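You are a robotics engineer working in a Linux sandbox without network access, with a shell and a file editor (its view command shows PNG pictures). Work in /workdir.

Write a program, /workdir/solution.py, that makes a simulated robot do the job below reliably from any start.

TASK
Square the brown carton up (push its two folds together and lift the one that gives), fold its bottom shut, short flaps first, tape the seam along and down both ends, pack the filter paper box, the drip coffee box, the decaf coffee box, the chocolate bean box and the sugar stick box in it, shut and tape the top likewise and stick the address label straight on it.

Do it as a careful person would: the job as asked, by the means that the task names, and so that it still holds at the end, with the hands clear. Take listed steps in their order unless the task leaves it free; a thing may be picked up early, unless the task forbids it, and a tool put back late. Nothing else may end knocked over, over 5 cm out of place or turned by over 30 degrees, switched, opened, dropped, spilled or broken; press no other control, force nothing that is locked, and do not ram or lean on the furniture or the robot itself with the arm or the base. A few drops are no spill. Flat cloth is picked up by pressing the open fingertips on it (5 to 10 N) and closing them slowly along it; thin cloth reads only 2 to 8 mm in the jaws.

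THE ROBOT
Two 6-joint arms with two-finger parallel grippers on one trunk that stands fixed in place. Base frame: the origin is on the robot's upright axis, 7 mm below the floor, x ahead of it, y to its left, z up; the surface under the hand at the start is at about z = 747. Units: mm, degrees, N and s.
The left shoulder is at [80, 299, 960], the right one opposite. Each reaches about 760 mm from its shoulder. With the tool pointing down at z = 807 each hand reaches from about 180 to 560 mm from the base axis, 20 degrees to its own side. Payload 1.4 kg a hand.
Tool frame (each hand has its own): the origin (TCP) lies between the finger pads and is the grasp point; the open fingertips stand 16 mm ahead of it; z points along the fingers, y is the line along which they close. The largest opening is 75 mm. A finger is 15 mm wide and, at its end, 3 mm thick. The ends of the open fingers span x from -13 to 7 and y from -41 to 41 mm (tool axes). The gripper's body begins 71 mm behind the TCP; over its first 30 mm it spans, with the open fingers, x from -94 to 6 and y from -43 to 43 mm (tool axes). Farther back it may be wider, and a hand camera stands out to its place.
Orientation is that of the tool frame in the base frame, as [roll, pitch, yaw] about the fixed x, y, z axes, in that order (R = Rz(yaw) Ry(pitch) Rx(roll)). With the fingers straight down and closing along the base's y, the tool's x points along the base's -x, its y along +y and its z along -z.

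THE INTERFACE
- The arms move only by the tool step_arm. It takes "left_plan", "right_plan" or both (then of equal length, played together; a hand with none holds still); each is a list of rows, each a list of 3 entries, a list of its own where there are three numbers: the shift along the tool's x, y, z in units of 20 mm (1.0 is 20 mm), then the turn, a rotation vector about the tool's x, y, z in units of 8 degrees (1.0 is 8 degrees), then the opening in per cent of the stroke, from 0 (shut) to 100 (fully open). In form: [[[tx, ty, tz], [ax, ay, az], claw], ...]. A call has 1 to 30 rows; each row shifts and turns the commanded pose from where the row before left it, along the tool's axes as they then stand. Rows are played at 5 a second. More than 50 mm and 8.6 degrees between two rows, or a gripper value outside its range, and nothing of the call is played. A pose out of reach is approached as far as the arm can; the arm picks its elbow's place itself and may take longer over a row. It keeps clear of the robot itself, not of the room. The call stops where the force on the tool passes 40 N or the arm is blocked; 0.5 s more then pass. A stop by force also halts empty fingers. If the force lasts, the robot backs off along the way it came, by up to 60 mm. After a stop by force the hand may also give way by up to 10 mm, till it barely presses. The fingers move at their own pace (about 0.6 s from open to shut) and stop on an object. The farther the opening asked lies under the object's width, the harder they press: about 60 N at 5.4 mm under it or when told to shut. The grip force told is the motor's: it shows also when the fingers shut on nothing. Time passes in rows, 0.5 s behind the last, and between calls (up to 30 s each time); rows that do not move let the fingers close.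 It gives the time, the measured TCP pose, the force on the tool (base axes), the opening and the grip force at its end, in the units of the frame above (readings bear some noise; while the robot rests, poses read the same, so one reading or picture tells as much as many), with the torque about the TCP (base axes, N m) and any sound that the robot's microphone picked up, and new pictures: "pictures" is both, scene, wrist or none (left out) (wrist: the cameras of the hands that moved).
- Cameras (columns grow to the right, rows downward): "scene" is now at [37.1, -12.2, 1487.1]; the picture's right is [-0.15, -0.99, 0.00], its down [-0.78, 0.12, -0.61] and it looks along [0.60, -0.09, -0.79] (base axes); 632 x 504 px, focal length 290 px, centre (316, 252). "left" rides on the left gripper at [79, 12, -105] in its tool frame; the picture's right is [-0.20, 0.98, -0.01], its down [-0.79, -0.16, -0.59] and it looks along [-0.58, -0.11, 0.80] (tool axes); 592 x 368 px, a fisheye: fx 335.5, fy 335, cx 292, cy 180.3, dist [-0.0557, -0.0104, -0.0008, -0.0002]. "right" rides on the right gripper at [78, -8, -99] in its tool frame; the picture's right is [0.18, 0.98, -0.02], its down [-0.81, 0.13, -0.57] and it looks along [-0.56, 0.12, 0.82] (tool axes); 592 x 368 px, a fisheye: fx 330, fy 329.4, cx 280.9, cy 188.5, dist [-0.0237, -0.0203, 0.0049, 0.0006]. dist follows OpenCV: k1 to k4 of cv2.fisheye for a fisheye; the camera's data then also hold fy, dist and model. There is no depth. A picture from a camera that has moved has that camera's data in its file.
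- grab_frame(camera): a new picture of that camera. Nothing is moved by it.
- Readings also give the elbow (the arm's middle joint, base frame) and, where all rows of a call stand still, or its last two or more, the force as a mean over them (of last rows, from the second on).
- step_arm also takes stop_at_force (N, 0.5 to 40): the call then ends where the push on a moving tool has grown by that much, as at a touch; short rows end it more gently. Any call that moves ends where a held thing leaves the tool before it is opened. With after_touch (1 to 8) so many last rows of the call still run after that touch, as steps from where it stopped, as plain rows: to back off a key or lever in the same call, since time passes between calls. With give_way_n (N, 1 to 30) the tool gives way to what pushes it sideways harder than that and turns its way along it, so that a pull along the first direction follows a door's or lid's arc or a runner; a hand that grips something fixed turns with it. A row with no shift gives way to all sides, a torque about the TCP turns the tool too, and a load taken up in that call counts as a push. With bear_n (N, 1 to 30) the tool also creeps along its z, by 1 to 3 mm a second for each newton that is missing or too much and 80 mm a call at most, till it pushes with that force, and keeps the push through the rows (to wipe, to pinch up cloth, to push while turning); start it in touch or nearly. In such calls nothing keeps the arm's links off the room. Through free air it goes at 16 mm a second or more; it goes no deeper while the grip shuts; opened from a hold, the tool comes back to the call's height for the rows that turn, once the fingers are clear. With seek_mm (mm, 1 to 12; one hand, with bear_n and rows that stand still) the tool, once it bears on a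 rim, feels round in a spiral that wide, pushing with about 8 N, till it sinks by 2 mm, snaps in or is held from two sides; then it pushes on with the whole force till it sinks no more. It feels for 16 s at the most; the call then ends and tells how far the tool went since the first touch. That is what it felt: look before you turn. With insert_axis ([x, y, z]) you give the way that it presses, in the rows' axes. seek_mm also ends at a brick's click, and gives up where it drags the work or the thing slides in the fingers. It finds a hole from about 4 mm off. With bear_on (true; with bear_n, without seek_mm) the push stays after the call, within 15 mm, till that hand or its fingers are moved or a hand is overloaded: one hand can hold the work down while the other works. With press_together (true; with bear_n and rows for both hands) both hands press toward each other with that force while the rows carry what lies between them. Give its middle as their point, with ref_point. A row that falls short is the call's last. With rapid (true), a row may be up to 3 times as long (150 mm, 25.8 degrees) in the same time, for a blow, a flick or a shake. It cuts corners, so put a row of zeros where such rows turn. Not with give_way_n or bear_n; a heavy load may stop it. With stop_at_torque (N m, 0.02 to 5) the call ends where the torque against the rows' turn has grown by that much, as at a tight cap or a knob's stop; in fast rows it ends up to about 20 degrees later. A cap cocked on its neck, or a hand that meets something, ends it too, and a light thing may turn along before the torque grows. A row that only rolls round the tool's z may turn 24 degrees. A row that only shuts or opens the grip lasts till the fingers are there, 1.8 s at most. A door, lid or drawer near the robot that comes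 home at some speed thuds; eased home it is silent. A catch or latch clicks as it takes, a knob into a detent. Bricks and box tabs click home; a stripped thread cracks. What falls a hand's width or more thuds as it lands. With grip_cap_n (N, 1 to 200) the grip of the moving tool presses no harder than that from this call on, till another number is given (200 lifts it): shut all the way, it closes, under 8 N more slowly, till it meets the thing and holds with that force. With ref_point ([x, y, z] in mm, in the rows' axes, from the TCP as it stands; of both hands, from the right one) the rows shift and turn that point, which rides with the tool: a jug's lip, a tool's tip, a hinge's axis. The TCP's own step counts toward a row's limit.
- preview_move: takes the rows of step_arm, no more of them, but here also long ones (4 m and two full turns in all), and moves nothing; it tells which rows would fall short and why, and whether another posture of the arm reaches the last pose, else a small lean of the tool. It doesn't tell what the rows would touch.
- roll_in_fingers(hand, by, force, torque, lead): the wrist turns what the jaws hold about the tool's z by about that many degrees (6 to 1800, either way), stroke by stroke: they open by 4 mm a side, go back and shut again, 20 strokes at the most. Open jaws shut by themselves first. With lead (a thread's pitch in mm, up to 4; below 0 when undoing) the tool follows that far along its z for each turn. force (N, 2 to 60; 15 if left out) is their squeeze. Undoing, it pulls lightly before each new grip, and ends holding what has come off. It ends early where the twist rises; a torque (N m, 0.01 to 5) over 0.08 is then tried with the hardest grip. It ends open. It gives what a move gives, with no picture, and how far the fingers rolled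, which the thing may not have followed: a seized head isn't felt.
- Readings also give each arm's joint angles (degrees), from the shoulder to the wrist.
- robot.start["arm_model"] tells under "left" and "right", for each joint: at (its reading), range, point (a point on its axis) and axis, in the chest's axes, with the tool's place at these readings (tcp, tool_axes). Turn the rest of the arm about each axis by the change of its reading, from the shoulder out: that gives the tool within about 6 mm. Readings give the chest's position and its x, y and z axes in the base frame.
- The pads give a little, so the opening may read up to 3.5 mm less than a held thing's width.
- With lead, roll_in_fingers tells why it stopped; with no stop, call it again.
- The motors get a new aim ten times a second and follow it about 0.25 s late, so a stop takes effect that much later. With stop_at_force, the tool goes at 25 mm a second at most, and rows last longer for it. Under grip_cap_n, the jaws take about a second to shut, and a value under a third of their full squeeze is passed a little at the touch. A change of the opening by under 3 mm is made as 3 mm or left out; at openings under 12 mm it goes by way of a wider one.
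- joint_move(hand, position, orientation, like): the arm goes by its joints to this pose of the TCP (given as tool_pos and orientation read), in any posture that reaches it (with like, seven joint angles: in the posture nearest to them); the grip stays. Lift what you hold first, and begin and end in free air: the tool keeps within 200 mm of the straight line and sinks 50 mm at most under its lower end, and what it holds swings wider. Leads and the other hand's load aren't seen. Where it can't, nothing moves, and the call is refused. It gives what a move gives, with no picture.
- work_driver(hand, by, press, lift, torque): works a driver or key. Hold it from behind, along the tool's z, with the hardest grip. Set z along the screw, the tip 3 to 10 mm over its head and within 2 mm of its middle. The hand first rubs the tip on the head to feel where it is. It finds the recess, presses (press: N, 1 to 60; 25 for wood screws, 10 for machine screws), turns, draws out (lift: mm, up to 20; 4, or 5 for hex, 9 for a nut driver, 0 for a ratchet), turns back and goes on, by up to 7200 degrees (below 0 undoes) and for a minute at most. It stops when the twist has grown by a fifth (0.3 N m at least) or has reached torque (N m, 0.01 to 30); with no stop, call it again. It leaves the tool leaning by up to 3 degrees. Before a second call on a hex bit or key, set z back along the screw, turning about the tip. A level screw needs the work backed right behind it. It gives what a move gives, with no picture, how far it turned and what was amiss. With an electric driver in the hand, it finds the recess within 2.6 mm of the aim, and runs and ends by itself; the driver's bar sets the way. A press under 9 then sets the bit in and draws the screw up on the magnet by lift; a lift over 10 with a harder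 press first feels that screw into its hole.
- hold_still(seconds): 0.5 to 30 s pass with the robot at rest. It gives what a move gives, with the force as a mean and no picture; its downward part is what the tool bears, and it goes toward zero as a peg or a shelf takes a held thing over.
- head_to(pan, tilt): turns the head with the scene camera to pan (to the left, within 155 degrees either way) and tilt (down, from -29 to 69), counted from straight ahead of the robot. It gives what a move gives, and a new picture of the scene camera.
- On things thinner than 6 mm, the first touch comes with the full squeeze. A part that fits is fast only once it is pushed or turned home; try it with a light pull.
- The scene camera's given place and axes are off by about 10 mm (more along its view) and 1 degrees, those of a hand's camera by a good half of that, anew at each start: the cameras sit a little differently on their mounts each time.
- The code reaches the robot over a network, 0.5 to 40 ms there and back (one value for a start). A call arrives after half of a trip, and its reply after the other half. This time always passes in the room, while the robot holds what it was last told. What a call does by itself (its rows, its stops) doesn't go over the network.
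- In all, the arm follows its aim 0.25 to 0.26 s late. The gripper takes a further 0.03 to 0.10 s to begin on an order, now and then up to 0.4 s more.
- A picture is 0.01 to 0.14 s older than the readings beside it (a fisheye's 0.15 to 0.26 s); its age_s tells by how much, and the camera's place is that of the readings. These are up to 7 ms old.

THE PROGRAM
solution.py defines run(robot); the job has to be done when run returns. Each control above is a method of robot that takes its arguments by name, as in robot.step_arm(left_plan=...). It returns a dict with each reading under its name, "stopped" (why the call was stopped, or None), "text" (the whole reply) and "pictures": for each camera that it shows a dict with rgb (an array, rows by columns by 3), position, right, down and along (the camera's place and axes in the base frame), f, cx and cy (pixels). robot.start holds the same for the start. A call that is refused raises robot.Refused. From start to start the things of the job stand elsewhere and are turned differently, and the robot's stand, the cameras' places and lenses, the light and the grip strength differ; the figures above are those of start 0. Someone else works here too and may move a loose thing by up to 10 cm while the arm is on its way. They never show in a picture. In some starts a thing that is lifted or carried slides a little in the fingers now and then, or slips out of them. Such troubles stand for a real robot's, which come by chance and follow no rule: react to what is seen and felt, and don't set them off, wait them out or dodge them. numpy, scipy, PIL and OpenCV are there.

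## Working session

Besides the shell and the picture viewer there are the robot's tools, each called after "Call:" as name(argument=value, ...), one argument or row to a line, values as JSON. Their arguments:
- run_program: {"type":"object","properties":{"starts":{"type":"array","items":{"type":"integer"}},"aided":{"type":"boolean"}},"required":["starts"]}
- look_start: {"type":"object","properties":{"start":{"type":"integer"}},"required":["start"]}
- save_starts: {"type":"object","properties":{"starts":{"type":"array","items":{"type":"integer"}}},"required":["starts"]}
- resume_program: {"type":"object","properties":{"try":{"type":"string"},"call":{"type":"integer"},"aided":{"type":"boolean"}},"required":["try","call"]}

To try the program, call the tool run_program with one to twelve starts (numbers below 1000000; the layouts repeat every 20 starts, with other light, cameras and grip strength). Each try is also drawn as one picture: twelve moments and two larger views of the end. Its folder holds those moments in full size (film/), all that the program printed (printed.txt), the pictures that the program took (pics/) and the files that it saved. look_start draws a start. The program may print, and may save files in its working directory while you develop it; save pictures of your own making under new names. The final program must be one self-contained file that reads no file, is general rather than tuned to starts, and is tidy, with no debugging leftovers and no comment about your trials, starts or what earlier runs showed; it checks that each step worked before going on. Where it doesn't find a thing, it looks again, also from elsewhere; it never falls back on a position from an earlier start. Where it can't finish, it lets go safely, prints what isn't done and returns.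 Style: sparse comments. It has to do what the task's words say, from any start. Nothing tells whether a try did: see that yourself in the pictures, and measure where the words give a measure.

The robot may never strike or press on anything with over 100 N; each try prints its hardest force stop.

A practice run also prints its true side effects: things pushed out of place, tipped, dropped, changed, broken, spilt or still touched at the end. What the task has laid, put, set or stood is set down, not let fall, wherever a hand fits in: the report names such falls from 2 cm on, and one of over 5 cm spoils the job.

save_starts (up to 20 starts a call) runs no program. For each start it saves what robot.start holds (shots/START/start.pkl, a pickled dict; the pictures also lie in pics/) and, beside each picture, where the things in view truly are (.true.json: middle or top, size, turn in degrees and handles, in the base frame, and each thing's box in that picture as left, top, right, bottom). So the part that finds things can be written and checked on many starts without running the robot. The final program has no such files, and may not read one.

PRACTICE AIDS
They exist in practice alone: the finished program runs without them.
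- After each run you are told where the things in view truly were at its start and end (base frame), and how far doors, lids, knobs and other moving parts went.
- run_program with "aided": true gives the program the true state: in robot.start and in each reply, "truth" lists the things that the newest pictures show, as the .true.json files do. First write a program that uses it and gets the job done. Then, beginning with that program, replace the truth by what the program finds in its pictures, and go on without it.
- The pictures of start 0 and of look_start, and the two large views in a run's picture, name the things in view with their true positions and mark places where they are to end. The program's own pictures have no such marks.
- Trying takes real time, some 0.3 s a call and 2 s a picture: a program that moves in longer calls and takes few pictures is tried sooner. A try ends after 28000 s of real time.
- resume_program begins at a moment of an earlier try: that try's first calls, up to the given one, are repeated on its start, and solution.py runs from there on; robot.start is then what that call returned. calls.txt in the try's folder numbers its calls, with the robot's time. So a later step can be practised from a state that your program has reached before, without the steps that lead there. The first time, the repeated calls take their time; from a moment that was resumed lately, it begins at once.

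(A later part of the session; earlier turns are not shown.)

```bash
cd /workdir && cat src/tape.py
```

```text
GUN_GRIPS = {"right": pose((-47, -18, 0), ry(-15) @ DOWN), "left": pose((-74, -18, 0), ry(-7))}
STEADY = 14.0
MEETING = pose((335, -12, 1190), rz(1) @ ry(14) @ rx(81))


def hold_gun(cell, hand, grip):
    cell.gun_grip = grip
    cell.hold(hand, "gun", moved(inv(grip), GUN_BALLS), GUN_WEIGHT, apply(inv(grip), GUN_MIDDLE))


def grip_gun(cell, hand):
    cell.settle(hand)
    cell.grip(hand, 0, grip_cap_n=200)
    if not 17 < cell.opening(hand) < 27:
        cell.grip(hand, 45)
        raise Trouble("the %s hand missed the tape gun's handle" % hand)


def pick_gun(cell):
    G = see_gun(cell)
    cell.travel("right", raised(G @ GUN_GRIPS["right"], 70), 45, dwell=1)
    found = find_gun_in(cell, cell.look("right"), G)
    confirm(cell, "tape gun", G, alike(G, found))
    note('  gun hover', found is not None and (inv(G) @ found)[:2, 3].round())
    T = (found if alike(G, found) else G) @ GUN_GRIPS["right"]
    cell.move({"right": [raised(T, 45), T]}, speed=60)
    grip_gun(cell, "right")
    hold_gun(cell, "right", GUN_GRIPS["right"])
    del cell.blocks["gun"]
    cell.go("right", raised(T, 100), speed=60)


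def pass_gun(cell, giver, taker):
    cell.travel(giver, MEETING @ cell.gun_grip, speed=120)
    cell.settle(giver)
    cell.travel(taker, MEETING @ GUN_GRIPS[taker] @ pose((0, 0, -75)), 45)
    G = see_held_gun(cell, giver)
    cell.go(taker, G @ GUN_GRIPS[taker] @ pose((0, 0, -45)), speed=100)
    cell.go(taker, G @ GUN_GRIPS[taker], speed=40)
    grip_gun(cell, taker)
    cell.hold(giver)
    hold_gun(cell, taker, GUN_GRIPS[taker])
    cell.move({h: cell.aim(h) for h in HANDS}, dwell=1)
    cell.grip(giver, 45)
    cell.go(giver, pose(-70 * side(giver) * G[:3, 2]) @ cell.aim(giver), speed=60)
    hold_gun(cell, taker, inv(see_held_gun(cell, taker)) @ cell.at(taker))
    cell.rest(giver)


def return_gun(cell):
    home = best_of([cell.gun_home @ pose((x, 0, 0)) for x in (0, 10, 20, 30)],
                   lambda G: ease("right", G @ cell.gun_grip, PALM, Solids(TRUNK)), 12)
    T = home @ cell.gun_grip
    cell.travel("right", raised(T, 90), speed=120)
    cell.go("right", raised(T, 12), speed=60)
    cell.settle("right")
    cell.move({"right": [T, Goal(T, push=-5 * UP, at=cell.arms["right"].load[1])]}, speed=30, dwell=2)
    cell.hold("right")
    cell.go("right", T)
    cell.grip("right", 45)
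    cell.blocks["gun"] = gun_blocks(home)
    cell.go("right", raised(T, 70), speed=80)


class Roller:
    """Leads the tape gun's roller over the carton; s runs along the seam from its middle, z up from the lid."""

    def __init__(self, cell, grip):
        self.cell, self.grip, self.seam = cell, grip, cell.carton.rim @ pose((0, 0, 0), rz(-90))
        self.nose = apply(inv(grip), ROLLER)
        self.drag, self.found = np.zeros(3), np.zeros(3)

    def tool(self, s, z, lean):
        return self.seam @ pose((s, 0, z), ry(lean) @ axes((0, 1, 0), x=-UP)) @ pose(-ROLLER) @ self.grip

    def goal(self, s, z, lean, push):
        return Goal(self.tool(s, z, lean), push=self.seam[:3, :3] @ push, at=self.nose)

    def lead(self, s, z, lean, press=(0, 0, 0), within=4):
        """Presses as asked, wherever the board proves to be; the other ways it adds pull till the roller is there."""
        free, T = np.equal(press, 0), self.tool(s, z, lean)
        self.drag[self.drag * press < 0], self.found[free] = 0, 0
        J = jacobian("left", solve_arm("left", T)[0])
        J = self.seam[:3, :3].T @ (J[:3] + np.cross(J[3:].T, T[:3, :3] @ self.nose / 1000).T)
        give = (1000 * J / np.degrees(STIFFNESS) @ J.T)[np.ix_(free, free)]
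        for _ in range(6):
            aim, self.drag = vec(s, 0, z) + self.found, np.clip(self.drag, -2 - 2 * free, 2 + 2 * free)
            self.cell.move({"left": self.goal(aim[0], aim[2], lean, press + self.drag)}, speed=40, dwell=1)
            error = aim - apply(inv(self.seam) @ self.cell.at("left"), self.nose)
            note('>', round(s), round(z), *-error.round().astype(int), 'd', *self.drag.round(1), 'f', round(self.found.sum()), 'p', round(np.sum(press), 1), 'r', self.cell.heard.count('rip'))
            self.found[~free] -= error[~free]
            if np.abs(self.found).max() > 24:
                break
            if np.abs(error[free]).max() >= within:
                self.drag[free] += np.clip(0.7 * np.linalg.solve(give, error[free]), -1.2, 1.2)
            elif np.abs(error[~free]).sum() < 3:
                return
        if np.abs(error).max() > within + 8 or np.abs(self.found).max() > 24:
            raise Trouble("the tape gun's roller has lost its way on the carton")

    def lay(self, stops, toward, forces, rips):
        """Rolls along these stops, harder each time till the tape has been heard to run."""
        rips += self.cell.heard.count("rip")
        for force in forces:
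            for stop in stops:
                self.lead(*stop, force * vec(*toward), 7 if abs(stop[0]) > 80 else 10)
            if self.cell.heard.count("rip") >= rips:
                return
        raise Trouble("the tape does not take on the carton")


def steadying_hold(cell, roller, least):
    """The gun's lean at the last wall, and where the right fingertips can bear on the lid across the left arm."""
    end, balls, options = LONG / 2 + ROLLER_RADIUS, np.vstack([hand_balls(22), moved(inv(roller.grip), GUN_BALLS)]), []
    for lean in range(60, 96, 5):
        goals = [roller.goal(end + ds, z, lean, (f, 0, 0))
                 for ds, z, f in ((-21, 14, 0), (5, 14, 0), (0, -14, -5), (3, -48, -5))]
        value = min(ease("left", g.T, balls, cell.solids("carton", "gun")) for g in goals)
        if value > 8:
            real = [arm_balls("left", solve_arm("left", g.T)[0], balls[24:], whole=True) for g in goals]
            told = [cell.told_balls("left", g) for g in goals]
            options.append((lean, 3 * value, Solids([], np.vstack(real)), Solids([], np.vstack(told))))
    if not options:
        return None
    rim, fist = cell.carton.rim, hand_balls(0)
    lid = Solids([Block(raised(rim, -50), (WIDE, LONG, 100))])

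    def plan(v):
        return options[min(int(v[0]), len(options) - 1)], rim @ tip((v[1], v[2], 0), slant(*v[3:]))

    def score(v):
        (_, value, real, told), T = plan(v)
        q, margin = solve_arm("right", T)
        if margin < 0:
            return margin - 100
        return min(value, 10 * margin, 10 * lid.room(moved(T, fist[16:])),
                   real.room(arm_balls("right", q, fist, whole=True)) + 15,
                   *(told.room(cell.told_balls("right", Goal(T, push=-f * UP))) for f in (0, STEADY)))

    seeds = [(i + 0.5, -28, -28, 45, tilt, 15) for i in range(len(options)) for tilt in (25, 32, 40)]
    value, v = search(score, (0, -60, -80, -40, 0, -180), (len(options), 60, 90, 140, 70, 180), 50, 1200, seeds)
    note('steady', round(value), plan(v)[0][0], v)
    return (plan(v)[0][0], plan(v)[1]) if value > least else None


def hold_lid(cell, y, z, width, force=0):
    return Goal(cell.carton.rim @ tip((0, y, z), rz(-11) @ ry(-2) @ axes(rx(50) @ -UP, x=(0, -1, 0))), width, -force * UP)


def start_tape(cell, roller):
    """Lays the tape up the first wall and onto the lid, while the right hand holds the flaps shut."""
    end, top = LONG / 2 + ROLLER_RADIUS, ROLLER_RADIUS
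    cell.travel("left", roller.tool(-end - 35, -48, 5), speed=120)
    cell.travel("right", hold_lid(cell, -40, 70, 70).T, 70)
    confirm_carton(cell)
    cell.move({"right": [hold_lid(cell, -40, *a) for a in ((40, 70), (25, 60, 8), (15, 50, 11), (3, 40, 18))]},
              speed=30, dwell=3)
    show(cell, 'held')
    shut = gap(cell.at("right"), cell.aim("right"))[0] < 24
    cell.carton.flaps[cell.carton.turns // 2] = (90, 90) if shut else (60, 25)
    set_carton(cell, cell.carton)
    cell.heard.clear()
    try:
        if not shut:
            raise Trouble("the long flaps do not go down under the hand")
        roller.lead(-end - 8, -48, 5)
        roller.lay([(-end, z, 5) for z in (-48, -30, -14)], (1, 0, 0), (4.5, 6.5, 8), 2)
        landing = -98 + 0.6 * roller.found[0]
        roller.lead(-end - 2, -5, 8, within=10)
        roller.lead(-end - 1, top + 8, 12, within=6)
        roller.lead(landing + 10, top + 8, 16, within=14)
        roller.lay([(s, top, 16) for s in (landing, -72, -50)], -UP, (7.5, 10, 12), 2)
    except Trouble:
        z = apply(inv(roller.seam) @ cell.aim("left"), roller.nose)[2]
        cell.move({"left": [cell.aim("left"), roller.tool(-end - 30, z + 20, 10), roller.tool(-end - 100, z + 60, 10)]}, speed=60)
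        raise
    finally:
        cell.move({"right": [hold_lid(cell, y, z, 40) for y, z in ((-40, 3), (-50, 15), (-110, 45))]}, speed=50)
    cell.rest("right")


def run_tape(cell):
    roller, end, top = Roller(cell, cell.gun_grip), LONG / 2 + ROLLER_RADIUS, ROLLER_RADIUS
    hold = steadying_hold(cell, roller, 28)
    if hold is None:
        raise Trouble("the arms cannot tape the carton where it stands")
    lean, steady = hold
    start_tape(cell, roller)
    roller.lay([(s, top, angle) for s, angle in ((-45, 20), (-15, 26), (20, 32))], -UP, (7.5, 10, 12), 2)
    roller.lay([(s, top, 36) for s in (30, 65, 92)], -UP, (7.5, 10, 12), 2)
    lid = min(roller.found[2], 0)
    roller.lead(92, top + 8, 40, within=10)
    roller.lead(100, top + 8, lean, within=8)
    cell.travel("right", raised(steady, 20), 0, speed=120)
    cell.move({"right": [steady, Goal(steady, push=-STEADY * UP)]}, speed=30, dwell=2)
    roller.lead(end + 7, top + 4, lean, within=6)
    roller.lead(end + 7, lid - 19, lean, within=5)
    roller.lay([(end, z, lean) for z in (lid - 18, lid - 32, -50)], (-1, 0, 0), (4.5, 6.5, 8), 2)
    note(len(cell.heard)); show(cell, 'wall')
    roller.lead(end + 6, -45, lean, within=8)
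    cell.move({"right": [steady, raised(steady, 20)]}, speed=50)
    cell.rest("right")
    cell.move({"left": [roller.tool(end + 30, -40, 45), roller.tool(end + 60, -35, 10), roller.tool(end + 110, 0, 10)]},
              speed=60)


def seam_is_taped(cell):
    """Tape is much deeper in colour than the board beside it."""
    rim, view = see_carton(cell).rim, cell.look()
    at = view.project(apply(rim, np.array([[(x, y, 0) for y in range(-96, 97, 6)] for x in (0, -50, 50)])))
    depth = cv2.remap(np.abs(chroma(view)[0] - view.white[0]).astype(np.float32), at.astype(np.float32), None, cv2.INTER_LINEAR)
    return np.mean(depth[0] > 1.7 * np.median(depth[1:])) > 0.95
```

```bash
cd /workdir && cat src/main.py src/fold.py
```

```text
def working_zone(cell):
    return [Block(spot(cell, 475, 90), (650, 480, 200))]


def make_room(cell):
    find_things(cell)
    goal = squaring_spot(cell)
    for _ in range(4):
        swept = [flat_block(blend(cell.flat, goal, s)) for s in (0.25, 0.5, 0.75, 1)]
        swept = [Block(b.T, b.size + (45, 45, 200)) for b in swept] + [Block(goal @ pose((0, 140, 0)), (160, 120, 200))]
        if np.all(np.less(gap(cell.flat, goal), (16, 4))):
            break
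        clear_boxes(cell, working_zone(cell) + swept, swept)
        drag_flat(cell, goal)
        cell.rest()
        see_flat(cell)
    clear_boxes(cell, working_zone(cell) + swept)


def square_carton(cell):
    if cell.carton is None or find_flat_in(cell, cell.look()) is not None:
        cell.carton = None
        make_room(cell)
        square_up(cell)
        cell.rest()
    if abs(see_carton(cell).shear) > 30:
        raise Trouble("the carton does not stay open")


def turn_bottom_up(cell):
    roll_carton(cell, 1)


def turn_top_up(cell):
    roll_carton(cell, 3)
    clear_boxes(cell, working_zone(cell))


def pack_boxes(cell):
    for name in BOXES:
        if name not in cell.packed:
            to_bench(cell, BENCH, lambda: cell.packed and packing_plan(cell, cell.carton, name)[0] > 6)
            pack_box(cell, name)


def tape_seam(cell):
    end = cell.carton.turns // 2
    if cell.carton.flaps[end, 1] < 45:
        (fold_bottom, fold_top)[end](cell)
    if not cell.taped[end]:
        to_bench(cell, (BENCH, SEALING)[end], lambda: steadying_hold(cell, Roller(cell, GUN_GRIPS["left"]), 42))
        pick_gun(cell)
        pass_gun(cell, "right", "left")
        run_tape(cell)
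        cell.taped[end] = True
        free_hands(cell)
    cell.taped[end] = seam_is_taped(cell)
    if not cell.taped[end]:
        raise Trouble("the tape does not cover the seam")


def free_hands(cell):
    """Puts back whatever the hands hold, and parks them."""
    for hand, name in cell.holding.items():
        if name != "label" and cell.opening(hand) < 8:
            cell.hold(hand)
            if cell.arms[hand].width < 8:
                cell.go(hand, cell.aim(hand), 20, dwell=3)
    if cell.holding["left"] == "gun":
        cell.rest("right")
        pass_gun(cell, "left", "right")
    if cell.holding["right"] == "gun":
        cell.rest("left")
        return_gun(cell)
    for hand, name in cell.holding.items():
        if name in BOXES:
            put_back(cell, hand)
    cell.rest()


STEPS = [("look the table over", get_ready), ("make room", make_room), ("square the carton", square_carton),
         ("turn its bottom up", turn_bottom_up), ("fold the bottom", fold_bottom), ("tape the bottom", tape_seam),
         ("turn it top up", turn_top_up), ("pack the boxes", pack_boxes), ("fold the top", fold_top),
         ("tape the top", tape_seam), ("stick the label on", stick_label)]


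def persist(cell, step, tries=7):
    done = False
    for attempt in range(tries + 1):
        try:
            if attempt:
                free_hands(cell)
            if not done and attempt < tries:
                step(cell)
                done = True
                free_hands(cell)
            return done
        except Trouble as trouble:
            print("Trouble: %s." % trouble)
            note('TROUBLE', trouble, where())
    return False


def run(robot):
    cell = Cell(robot)
    for i, (_, step) in enumerate(STEPS):
        if not persist(cell, step):
            persist(cell, lambda _: [put_back(cell, h) for h in HANDS if cell.holding[h] == "label"], 2)
            print("Not done: %s." % ", ".join(name for name, _ in STEPS[i:]))
            return
    print("The carton is packed, taped and labelled.")


SQUARED_AT = (410, 90, 8)


def squaring_stage(flat, v, angle, force=0, off=0, dip=None):
    """Fingertips at the two folds when the carton has opened by angle; the right fold is the one that rises."""
    shift = v[0] * np.interp(angle, (30, 90), (0, 1))
    left = vec(v[1], LONG / 2 - 1.5 + shift + off, np.interp(angle, (20, 45, 75), (0, 4, 10)))
    right = vec(v[1], shift - LONG / 2 - off, 1) + rx(-angle) @ vec(0, -150, 0)
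    push = force * flat[:3, :3] @ (unit(left - right) if dip is None else rx(-dip)[:, 1])
    leans = (rx(-35) @ ry(-v[2]) @ rz(v[3]),
             rx(np.interp(angle, (20, 90), (-18, v[4]))) @ ry(-np.interp(angle, (30, 135), v[5:7])) @ rz(v[7]))
    return {h: Goal(flat @ tip(p, R @ DOWN), 0, f) for h, p, R, f in zip(HANDS, (left, right), leans, (-push * (1, 1, 0), push))}


def squaring_plan(cell, flat):
    solids, fist, others = cell.solids("carton", "table"), hand_balls(0), cell.solids("carton", "table", "trunk")
    usual = vec(np.clip(SQUARED_AT[1] - flat[1, 3], -130, 0), 0, 10, 0, -35, 15, 25, 0)

    def score(v):
        stages = [squaring_stage(flat, v, 0, off=13)] + [squaring_stage(flat, v, a) for a in (45, 90, 136)]
        poses = [(h, s[h].T) for s in stages[:3] for h in HANDS] + [("right", stages[3]["right"].T)]
        poses += [(h, raised(stages[0][h].T, 50)) for h in HANDS]
        value = min([15, cell.apart(stages[2])] + [ease(h, T, fist, solids) for h, T in poses])
        value = min(value, others.room(Carton(flat @ pose((0, v[0], 0))).block.balls(60)) - 20)
        return value - np.dot(np.abs(v - usual), (0.01, 0.08, 0.04, 0.02, 0.06, 0.04, 0.04, 0.04))

    return search(score, (-200, -25, -5, -30, -35, -5, 5, -30), (40, 25, 35, 30, -15, 35, 50, 30), 14.9, 40, [usual])


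def squaring_spot(cell):
    """A place for the flat carton with room for a hand between it and the tape gun, turned to suit the right arm."""
    places = (spot(cell, *SQUARED_AT) @ pose((0, y, 0), rz((y - 20) / 12)) for y in range(20, 200, 10))
    return best_of(places, lambda flat: Solids(cell.blocks["gun"]).room(flat_block(flat).balls(20)), 55)


def dragging_touch(cell, hand, places):
    balls, solids = hand_balls(40)[8:], cell.solids("carton")
    usual = vec(0, 110 * side(hand) - 75, -20 * side(hand), 10)

    def touch(v):
        return tip((*v[:2], 11), slant(v[2], v[3], v[2])) @ pose((-7, 0, 0))

    def score(v):
        poses = [raised(P @ touch(v), z) for P in places for z in (0, 30)]
        return min([20, cell.inland(poses[0][:3, 3]) - 10] + [ease(hand, T, balls, solids) for T in poses]) - np.abs(v - usual).sum() / 30

    return touch(search(score, usual - (110, 40, 40, 5), usual + (110, 60, 40, 35), 19, 60, [usual])[1])


def drag_flat(cell, goal, force=8):
    start = cell.flat
    touches = {h: dragging_touch(cell, h, (start, goal)) for h in HANDS}

    def stage(share, z=0, press=0, pull=0):
        return {h: Goal(raised(blend(start, goal, share) @ H, z), 40, pull * unit((goal @ H - start @ H)[:3, 3]) - press * UP)
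                for h, H in touches.items()}

    for h in HANDS:
        cell.travel(h, stage(0, 30)[h].T, 40)
    confirm_carton(cell)
    together(cell, [stage(0), stage(0, 0, force)] + [stage(s, 0, force, 0.4 * force) for s in (0, 0.25, 0.5, 0.75, 1)], speed=45, dwell=2)
    show(cell, 'dragged')
    together(cell, [stage(1, 0, force), stage(1), stage(1, 30)], speed=60)
    cell.flat, cell.blocks["carton"] = goal, [flat_block(goal)]


def square_up(cell):
    flat = cell.flat
    value, v = squaring_plan(cell, flat)
    note('square', round(value), v.round())
    if value < -3:
        raise Trouble("the hands cannot get at the carton's folds")
    start = squaring_stage(flat, v, 0, off=13)
    for h in HANDS:
        cell.travel(h, raised(start[h].T, 50), 0)
    confirm_carton(cell)
    cell.settle(*HANDS)
    cell.move({h: [g.T, Goal(g.T, push=-3 * UP)] for h, g in start.items()}, speed=60, dwell=2)
    floor = {h: cell.at(h)[2, 3] - start[h].T[2, 3] + (h == "right") for h in HANDS}

    def stage(*a, **kw):
        goals = squaring_stage(flat, v, *a, **kw)
        for h in HANDS:
            goals[h].T = raised(goals[h].T, floor[h])
        return goals

    def span_after(*steps):
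        together(cell, [stage(*a) for a in steps], speed=35, dwell=2)
        show(cell, 'open')
        return gap(*(cell.at(h) @ pose((0, 0, 16)) for h in HANDS))[0]

    shut = span_after((0, 0), (0, 7), (10, 9), (10, 12))
    for force in (16, 21) * cell.loosened + (27, 31, 35):
        span_after((10, force))
        if span_after((15, 0.85 * force), (22, min(20, 0.8 * force)), (30, min(15, 0.75 * force))) < shut - 7:
            cell.loosened = True
            break
    else:
        together(cell, [stage(*a) for a in ((10, 9), (0, 7), (0, 0), (0, 0, 13))], speed=35)
        raise Trouble("the carton does not open")
    together(cell, [stage(*a) for a in ((45, 10), (60, 7), (75, 5), (90, 4))], speed=40)
    cell.move({"right": stage(95, 7, dip=72)["right"]}, dwell=2)
    cell.move({"left": [stage(90, off=3)["left"], raised(stage(90, off=30)["left"].T, 50)]}, speed=60)
    set_carton(cell, Carton(flat @ pose((0, v[0], 0))))
    cell.rest("left")
    cell.move({"right": [stage(*a, dip=75)["right"] for a in ((110, 6), (120, 5), (130, 4.5), (136, 4))]}, speed=40, dwell=50)
    show(cell, 'over', 'right')
    back = [stage(*a, dip=75)["right"] for a in ((125, 2), (110, 1), (100, 0))]
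    cell.move({"right": back + [raised(back[-1].T, 35)]}, speed=40)


def spring(angle):
    """The force that it takes to fold a long flap this far; it eases once the crease has broken."""
    return np.interp(angle, (0, 10, 20, 30, 45, 75, 90), (0, 3, 4.5, 6, 6, 5, 6))


def flap_stroke(cell, hand, bearing, touch, width, style, last, usual, low, high, beside=()):
    """A function that gives the goal for pushing a flap at some angle; style(v, angle) turns the hand."""
    hinge, solids, balls = cell.carton.hinge(bearing), cell.solids("carton"), hand_balls(width)

    def goal(v, angle, force=0):
        face = hinge @ pose((0, 0, 0), ry(-angle))
        return Goal(tip(apply(face, touch), cell.carton.place[:3, :3] @ style(v, angle)), width, -force * face[:3, 0])

    def score(v):
        room = [ease(hand, goal(v, a).T, balls, solids) for a in np.linspace(-25, last, 5)]
        room += [cell.apart({hand: goal(v, a, spring(a)), other(hand): mate}) + 10 for a, mate in beside]
        return min(25, *room) - np.abs(v - usual).sum() / 10

    value, v = search(score, low, high, 24.9, 20, [usual])
    note('flap', bearing, round(value), v.round())
    if value < 0:
        raise Trouble("the %s hand cannot get at the carton's flap" % hand)
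    return lambda *a: goal(v, *a)


def short_stroke(cell, hand, last):
    """While the carton is loose, the hands push a little toward its sharp corners, against its spring."""
    def style(v, angle):
        tilt, lean = np.interp(angle, (45, 110, 170), (81, 35, 12)), np.interp(angle, (35, 110), v[:2])
        return rx(-side(hand) * tilt) @ ry(-lean) @ axes(-UP, x=(0, side(hand), 0)) @ rz(v[2])

    touch = (6, 11 * (cell.carton.turns == 1), 55)
    return flap_stroke(cell, hand, 90 * side(hand), touch, 0, style, last, (16, 12, 0), (5, -5, -20), (21, 14, 20))


def long_strokes(cell):
    """The right hand's two fingertips keep the carton from turning; they are level enough not to skid."""
    def near(v, angle):
        return ry(-np.interp(angle, (60, 90), v)) @ DOWN

    def far(v, angle):
        return ry(np.interp(angle, (0, 90), v[:2])) @ axes(rx(-v[2]) @ -UP, x=(0, 1, 0)) @ rz(v[3])

    right = flap_stroke(cell, "right", 180, (3, 5, 58), 70, near, 92, (80, 60), (77, 40), (82, 70))
    beside = [(a, right(b, spring(b))) for a, b in ((-18, -18), (25, 25), (70, 92), (92, 92))]
    return right, flap_stroke(cell, "left", 0, (5, 0, 58), 0, far, 92, (-8, 15, 50, 0), (-10, -5, 30, -30), (5, 20, 60, 30), beside)


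def push_flaps(cell, strokes, *steps, **kw):
    cell.move({h: [stroke(*step) for step in steps] for h, stroke in strokes.items()}, **kw)


def fold_short_flaps(cell, last):
    strokes = {h: short_stroke(cell, h, last) for h in HANDS}
    for h in HANDS:
        cell.travel(h, strokes[h](-22).T, 0)
    confirm_carton(cell)
    cell.settle(*HANDS)
    push_flaps(cell, strokes, (0,), *[(a, min(5, 1 + a / 25)) for a in np.linspace(15, last, 9)], speed=45, dwell=25)
    show(cell, 'short')
    push_flaps(cell, strokes, (last - 20, 2), *[(a,) for a in np.linspace(last - 45, -25, 5)], speed=70)
    cell.carton.flaps[cell.carton.turns // 2, 0] = min(90, 0.58 * last)
    cell.rest()
    return see_carton(cell)


def crease(cell, strokes, angles, steady=lambda push: {}):
    """Folds long flaps step by step, pushing harder where a fingertip lags, lest it slide down to the hinge."""
    extra, hinge = {h: np.zeros(3) for h in strokes}, cell.carton.place[:3, 1]
    for angle in angles:
        extra = {h: 0.7 * force for h, force in extra.items()}
        for _ in range(5):
            goals = {h: stroke(angle, spring(angle)) for h, stroke in strokes.items()}
            goals = {h: Goal(g.T, g.width, g.push[:3] + extra[h]) for h, g in goals.items()}
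            cell.move({**goals, **steady(sum(g.push[:3] for g in goals.values()) * (1, 1, 0))}, speed=40, dwell=1)
            lags = {h: np.cross(hinge, np.cross((g.T - cell.at(h))[:3, 3], hinge)) for h, g in goals.items()}
            show(cell, '>a%d x%s lag[]' % (angle, np.ravel([e[::2] for e in extra.values()])))
            extra = {h: np.clip(extra[h] + 0.12 * (lags[h] - np.clip(lags[h], -3, 3)), -4, 4) for h in strokes}
            if max(map(np.linalg.norm, lags.values())) < 8:
                break


def tuck_short_flaps(cell, near):
    """The short flaps spring up: the left hand's sloping edge holds both down till the near long flap covers them."""
    rim, solids, fist = cell.carton.rim, cell.solids("carton"), hand_balls(0)

    def sole(v, z):
        return rim @ pose((np.interp(z, (-3, 20), (25, 12)), 0, z), rz(v[0]) @ ry(-v[1])) @ tip((0, -58, 0), axes(rx(-38.3) @ -UP, x=(0, -1, 0)))

    value, v = search(lambda v: min([20] + [ease("left", sole(v, z), fist, solids) for z in (0, 95)]) - np.abs(v).sum() / 4,
                      (-12, -5), (12, 8), 19.9, 20, [(0, 0)])
    note('sole', round(value), v)
    cell.travel("left", sole(v, 95), 0)
    confirm_carton(cell)
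    cell.settle(*HANDS)
    cell.move({"left": [sole(v, 45), Goal(sole(v, 20), push=-3 * UP), Goal(sole(v, -3), push=-9 * UP)]}, speed=40, dwell=2)
    show(cell, 'sole')
    if cell.at("left")[2, 3] > cell.aim("left")[2, 3] + 12:
        cell.move({"left": [sole(v, 45), sole(v, 95)]}, speed=30)
        raise Trouble("the short flaps do not go down")
    cell.move({"right": near(0)}, speed=40)
    crease(cell, {"right": near}, (10, 20, 32, 42, 50), lambda push: {"left": Goal(sole(v, -3), push=-9 * UP - 0.6 * push)})
    show(cell, 'near50')
    cell.go("left", sole(v, 95), speed=60)
    show(cell, 'out')


def press_long_flaps(cell, near, far):
    together(cell, [{"right": near(92, 7), "left": far(92, 7)}], dwell=30)
    show(cell, 'long')
    shut = all(gap(cell.at(h), cell.aim(h))[0] < 21 for h in HANDS)
    together(cell, [{"right": near(*a), "left": far(*a)} for a in ((70, 2), (45,), (15,), (-18,))], speed=70)
    if not shut:
        raise Trouble("the long flaps do not fold")
    cell.carton.flaps[cell.carton.turns // 2, 1] = 55
    set_carton(cell, cell.carton)


def fold_bottom(cell):
    to_bench(cell, FOLDING)
    if cell.carton.flaps[0, 0] < 45:
        if abs(fold_short_flaps(cell, 45).shear) > 15:
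            raise Trouble("the carton has gone askew")
        fold_short_flaps(cell, 170)
        to_bench(cell, FOLDING)
    near, far = long_strokes(cell)
    strokes = {"right": near, "left": far}
    for h, stroke in strokes.items():
        cell.travel(h, stroke(-18).T, stroke(-18).width)
    confirm_carton(cell)
    cell.settle(*HANDS)
    push_flaps(cell, strokes, (0,), speed=40)
    crease(cell, strokes, (10, 20, 30, 40, 50, 62, 75))
    press_long_flaps(cell, near, far)


def fold_top(cell):
    to_bench(cell, FOLDING)
    fold_short_flaps(cell, 102)
    near, far = long_strokes(cell)
    cell.travel("right", near(-18).T, near(-18).width)
    tuck_short_flaps(cell, near)
    cell.move({"right": [near(70, spring(70)), near(92, 7), near(92, 12)]}, speed=40)
    cell.travel("left", far(-18).T, 0)
    show(cell, 'near')
    cell.move({"left": far(0)}, speed=40)
    crease(cell, {"left": far}, (10, 20, 32, 45, 60, 75))
    press_long_flaps(cell, near, far)
```

```bash
cd /workdir && for s in 5 6 10 16 19 220 222 227 233 234 235 237; do echo "== $s"; grep -nE 'STEP|TROUBLE|trouble|Trouble|again' runs/079_start$s/log.txt | tr '\n' ';' | cut -c1-900; echo; done; cat runs/079_start6/printed.txt | head
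```

```text
== 5
1:STEP 0 look the table over call 0 t 0 10:44 cpu 0;5:STEP 1 make room call 55 t 72 10:46 cpu 9;28:TROUBLE the filter paper box is not where it was make_room:2456 clear_boxes:2152 <genexpr>:2152 fetch_box:2130;36:TROUBLE the filter paper box is not where it was make_room:2456 clear_boxes:2152 <genexpr>:2152 fetch_box:2130;41:TROUBLE stopped in row 7 (left hand): the force on the tool passed its limit at 40 N (the readings are from after the stop); the commanded pose is now the measured one make_room:2456 clear_boxes:2152 <genexpr>:2152 fetch_box:2132;49:STEP 2 square the carton call 194 t 419 10:55 cpu 144;59:STEP 3 turn its bottom up call 225 t 493 10:57 cpu 165;66:STEP 4 fold the bottom call 244 t 532 10:57 cpu 171;97:STEP 5 tape the bottom call 326 t 696 11:00 cpu 180;120:TROUBLE the tape gun's roller has lost its way on the carton tape_seam:2493 run_tape:1916 start_tape:1895 lay:1834

== 6
1:STEP 0 look the table over call 0 t 0 10:44 cpu 0;5:STEP 1 make room call 55 t 74 10:46 cpu 10;29:STEP 2 square the carton call 149 t 267 10:51 cpu 53;37:STEP 3 turn its bottom up call 180 t 335 10:52 cpu 63;44:STEP 4 fold the bottom call 199 t 374 10:53 cpu 68;71:STEP 5 tape the bottom call 273 t 533 10:56 cpu 76;126:STEP 6 turn it top up call 396 t 755 11:01 cpu 85;139:STEP 7 pack the boxes call 431 t 833 11:03 cpu 96;177:STEP 8 fold the top call 553 t 1083 11:08 cpu 132;208:STEP 9 tape the top call 631 t 1229 11:11 cpu 140;276:TROUBLE the tape does not cover the seam tape_seam:2498;319:STEP 10 stick the label on call 865 t 1645 11:21 cpu 158;341:STEP 11 END call 941;

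== 10
1:STEP 0 look the table over call 0 t 0 10:44 cpu 0;5:STEP 1 make room call 55 t 72 10:46 cpu 10;25:STEP 2 square the carton call 129 t 218 10:50 cpu 42;33:STEP 3 turn its bottom up call 160 t 286 10:51 cpu 52;40:STEP 4 fold the bottom call 179 t 327 10:52 cpu 58;67:STEP 5 tape the bottom call 252 t 480 10:55 cpu 66;113:STEP 6 turn it top up call 364 t 691 11:00 cpu 74;126:STEP 7 pack the boxes call 400 t 770 11:02 cpu 86;164:STEP 8 fold the top call 520 t 1006 11:07 cpu 122;198:STEP 9 tape the top call 602 t 1147 11:10 cpu 130;273:STEP 10 stick the label on call 737 t 1381 11:16 cpu 140;295:STEP 11 END call 815;

== 16
1:STEP 0 look the table over call 0 t 0 10:44 cpu 0;5:STEP 1 make room call 56 t 82 10:46 cpu 10;31:STEP 2 square the carton call 150 t 275 10:51 cpu 56;40:TROUBLE stopped in row 10 (right hand): the arm was blocked (hand on something outside); the commanded pose is now the measured one square_carton:2463 square_up:1561 span_after:1555 together:1381;50:STEP 3 turn its bottom up call 220 t 408 10:54 cpu 78;57:STEP 4 fold the bottom call 238 t 446 10:55 cpu 83;85:STEP 5 tape the bottom call 314 t 605 10:58 cpu 91;94:TROUBLE the tape gun is not seen in the right hand tape_seam:2492 pass_gun:1765 see_held_gun:1333;98:TROUBLE the tape gun is not seen in the right hand tape_seam:2492 pass_gun:1765 see_held_gun:1333;102:TROUBLE the tape gun is not seen in the right hand tape_seam:2492 pass_gun:1765 see_held_gun:1333;106:TROUBLE the tape gun is not seen in the right hand tape_seam:2492 pass_gun:

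== 19
1:STEP 0 look the table over call 0 t 0 10:44 cpu 0;5:STEP 1 make room call 55 t 74 10:46 cpu 10;25:STEP 2 square the carton call 131 t 234 10:50 cpu 44;33:STEP 3 turn its bottom up call 162 t 301 10:52 cpu 55;40:STEP 4 fold the bottom call 181 t 345 10:53 cpu 61;67:STEP 5 tape the bottom call 255 t 506 10:56 cpu 70;88:TROUBLE the tape gun's roller has lost its way on the carton tape_seam:2493 run_tape:1916 start_tape:1895 lay:1834;133:STEP 6 turn it top up call 441 t 856 11:04 cpu 86;146:STEP 7 pack the boxes call 475 t 931 11:06 cpu 97;158:TROUBLE stopped in row 18 (left hand): the held thing left the tool; the commanded pose is now the measured one pack_boxes:2482 pack_box:2214 travel:834 move:383;162:TROUBLE the left hand cannot reach [820. 340. 827.] pack_boxes:2482 pack_box:2212 take_box:2015 travel:831;166:TROUBLE the left hand cannot reach [821. 340. 827.] pack_boxes:2482 pack_bo

== 220
1:STEP 0 look the table over call 0 t 0 10:44 cpu 0;5:STEP 1 make room call 55 t 73 10:46 cpu 10;25:STEP 2 square the carton call 131 t 223 10:50 cpu 41;33:STEP 3 turn its bottom up call 162 t 289 10:51 cpu 51;40:STEP 4 fold the bottom call 181 t 330 10:52 cpu 57;66:STEP 5 tape the bottom call 253 t 488 10:55 cpu 67;113:TROUBLE the tape does not cover the seam tape_seam:2498;158:STEP 6 turn it top up call 470 t 896 11:05 cpu 84;171:STEP 7 pack the boxes call 505 t 972 11:07 cpu 96;209:STEP 8 fold the top call 629 t 1208 11:12 cpu 131;261:TROUBLE the long flaps do not fold fold_top:1726 press_long_flaps:1692;304:STEP 9 tape the top call 856 t 1554 11:18 cpu 151;351:STEP 10 stick the label on call 973 t 1771 11:24 cpu 162;363:TROUBLE the right hand cannot reach [ 244. -155.  981.] stick_label:2433 pass_label:2341 show_label:2304 travel:831;365:TROUBLE the right hand cannot reach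 [ 244. -15

== 222
1:STEP 0 look the table over call 0 t 0 10:44 cpu 0;5:STEP 1 make room call 55 t 72 10:46 cpu 9;25:STEP 2 square the carton call 130 t 231 10:50 cpu 43;33:STEP 3 turn its bottom up call 161 t 296 10:52 cpu 53;40:STEP 4 fold the bottom call 180 t 336 10:52 cpu 59;71:STEP 5 tape the bottom call 263 t 498 10:55 cpu 68;117:STEP 6 turn it top up call 379 t 714 11:00 cpu 77;130:STEP 7 pack the boxes call 413 t 791 11:02 cpu 88;171:STEP 8 fold the top call 538 t 1030 11:07 cpu 124;220:TROUBLE the long flaps do not fold fold_top:1726 press_long_flaps:1692;269:TROUBLE the long flaps do not fold fold_top:1726 press_long_flaps:1692;299:STEP 9 tape the top call 844 t 1490 11:16 cpu 147;364:TROUBLE the tape does not cover the seam tape_seam:2498;407:TROUBLE the tape does not cover the seam tape_seam:2498;473:TROUBLE the tape does not cover the seam tape_seam:2498;514:STEP 10 stick the label on call 1

== 227
1:STEP 0 look the table over call 0 t 0 10:44 cpu 0;5:STEP 1 make room call 55 t 73 10:46 cpu 10;17:STEP 2 square the carton call 102 t 174 10:49 cpu 33;25:STEP 3 turn its bottom up call 133 t 240 10:51 cpu 43;32:STEP 4 fold the bottom call 152 t 282 10:51 cpu 48;58:STEP 5 tape the bottom call 219 t 412 10:54 cpu 55;109:STEP 6 turn it top up call 339 t 631 10:59 cpu 64;122:STEP 7 pack the boxes call 373 t 710 11:01 cpu 75;170:STEP 8 fold the top call 525 t 1005 11:07 cpu 122;218:TROUBLE the long flaps do not fold fold_top:1726 press_long_flaps:1692;257:STEP 9 tape the top call 728 t 1307 11:13 cpu 137;306:STEP 10 stick the label on call 845 t 1521 11:18 cpu 147;328:STEP 11 END call 923;

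== 233
1:STEP 0 look the table over call 0 t 0 10:44 cpu 0;5:STEP 1 make room call 55 t 74 10:46 cpu 10;21:STEP 2 square the carton call 118 t 197 10:50 cpu 36;29:STEP 3 turn its bottom up call 149 t 265 10:51 cpu 48;36:STEP 4 fold the bottom call 168 t 306 10:52 cpu 55;64:STEP 5 tape the bottom call 244 t 468 10:55 cpu 64;111:STEP 6 turn it top up call 359 t 687 11:00 cpu 73;124:STEP 7 pack the boxes call 393 t 764 11:02 cpu 85;135:TROUBLE stopped in row 6 (left hand): the held thing left the tool; the commanded pose is now the measured one pack_boxes:2482 pack_box:2214 travel:834 move:383;147:TROUBLE the drip coffee box does not go down into its place pack_boxes:2482 pack_box:2221;178:TROUBLE stopped in row 17 (left hand): the held thing left the tool; the commanded pose is now the measured one pack_boxes:2482 pack_box:2214 travel:834 move:383;183:TROUBLE the left hand missed the sugar stick 

== 234
1:STEP 0 look the table over call 0 t 0 10:44 cpu 0;5:STEP 1 make room call 55 t 72 10:46 cpu 9;17:STEP 2 square the carton call 96 t 180 10:49 cpu 40;26:STEP 3 turn its bottom up call 127 t 248 10:51 cpu 55;33:STEP 4 fold the bottom call 146 t 285 10:52 cpu 60;60:STEP 5 tape the bottom call 219 t 442 10:55 cpu 68;109:STEP 6 turn it top up call 339 t 669 11:00 cpu 78;123:STEP 7 pack the boxes call 373 t 750 11:02 cpu 95;128:TROUBLE the filter paper box is not where it was pack_boxes:2482 pack_box:2210 shift_box:2073 take_box:2017;176:STEP 8 fold the top call 540 t 1070 11:08 cpu 143;207:STEP 9 tape the top call 616 t 1209 11:12 cpu 154;256:TROUBLE the tape does not cover the seam tape_seam:2498;323:TROUBLE the tape does not cover the seam tape_seam:2498;381:TROUBLE the tape gun is not seen in the right hand tape_seam:2495 free_hands:2510 pass_gun:1774 see_held_gun:1333;383:TROUBLE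 the ta

== 235
1:STEP 0 look the table over call 0 t 0 10:44 cpu 0;5:STEP 1 make room call 55 t 74 10:47 cpu 11;37:STEP 2 square the carton call 164 t 322 10:52 cpu 69;45:STEP 3 turn its bottom up call 195 t 386 10:54 cpu 79;52:STEP 4 fold the bottom call 214 t 426 10:54 cpu 83;81:STEP 5 tape the bottom call 291 t 586 10:57 cpu 92;127:STEP 6 turn it top up call 403 t 800 11:02 cpu 101;140:STEP 7 pack the boxes call 437 t 877 11:04 cpu 112;180:STEP 8 fold the top call 559 t 1126 11:09 cpu 148;230:TROUBLE the long flaps do not fold fold_top:1726 press_long_flaps:1692;269:STEP 9 tape the top call 767 t 1439 11:16 cpu 167;299:TROUBLE the tape does not take on the carton tape_seam:2493 run_tape:1916 start_tape:1895 lay:1837;344:STEP 10 stick the label on call 969 t 1801 11:24 cpu 183;366:STEP 11 END call 1049;

== 237
1:STEP 0 look the table over call 0 t 0 10:44 cpu 0;5:STEP 1 make room call 55 t 72 10:46 cpu 10;21:STEP 2 square the carton call 114 t 192 10:49 cpu 35;29:STEP 3 turn its bottom up call 145 t 258 10:50 cpu 46;36:STEP 4 fold the bottom call 164 t 300 10:51 cpu 53;58:STEP 5 tape the bottom call 222 t 426 10:54 cpu 61;106:TROUBLE the tape gun is not seen in the right hand tape_seam:2495 free_hands:2510 pass_gun:1774 see_held_gun:1333;108:STEP 6 turn it top up call 340 t 644 10:59 cpu 71;121:STEP 7 pack the boxes call 374 t 721 11:00 cpu 84;164:STEP 8 fold the top call 509 t 991 11:06 cpu 127;212:TROUBLE the long flaps do not fold fold_top:1726 press_long_flaps:1692;260:TROUBLE the long flaps do not fold fold_top:1726 press_long_flaps:1692;311:TROUBLE the long flaps do not fold fold_top:1726 press_long_flaps:1692;360:TROUBLE the long flaps do not fold fold_top:1726 press_long_flaps:1692;

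Trouble: the tape does not cover the seam.
```

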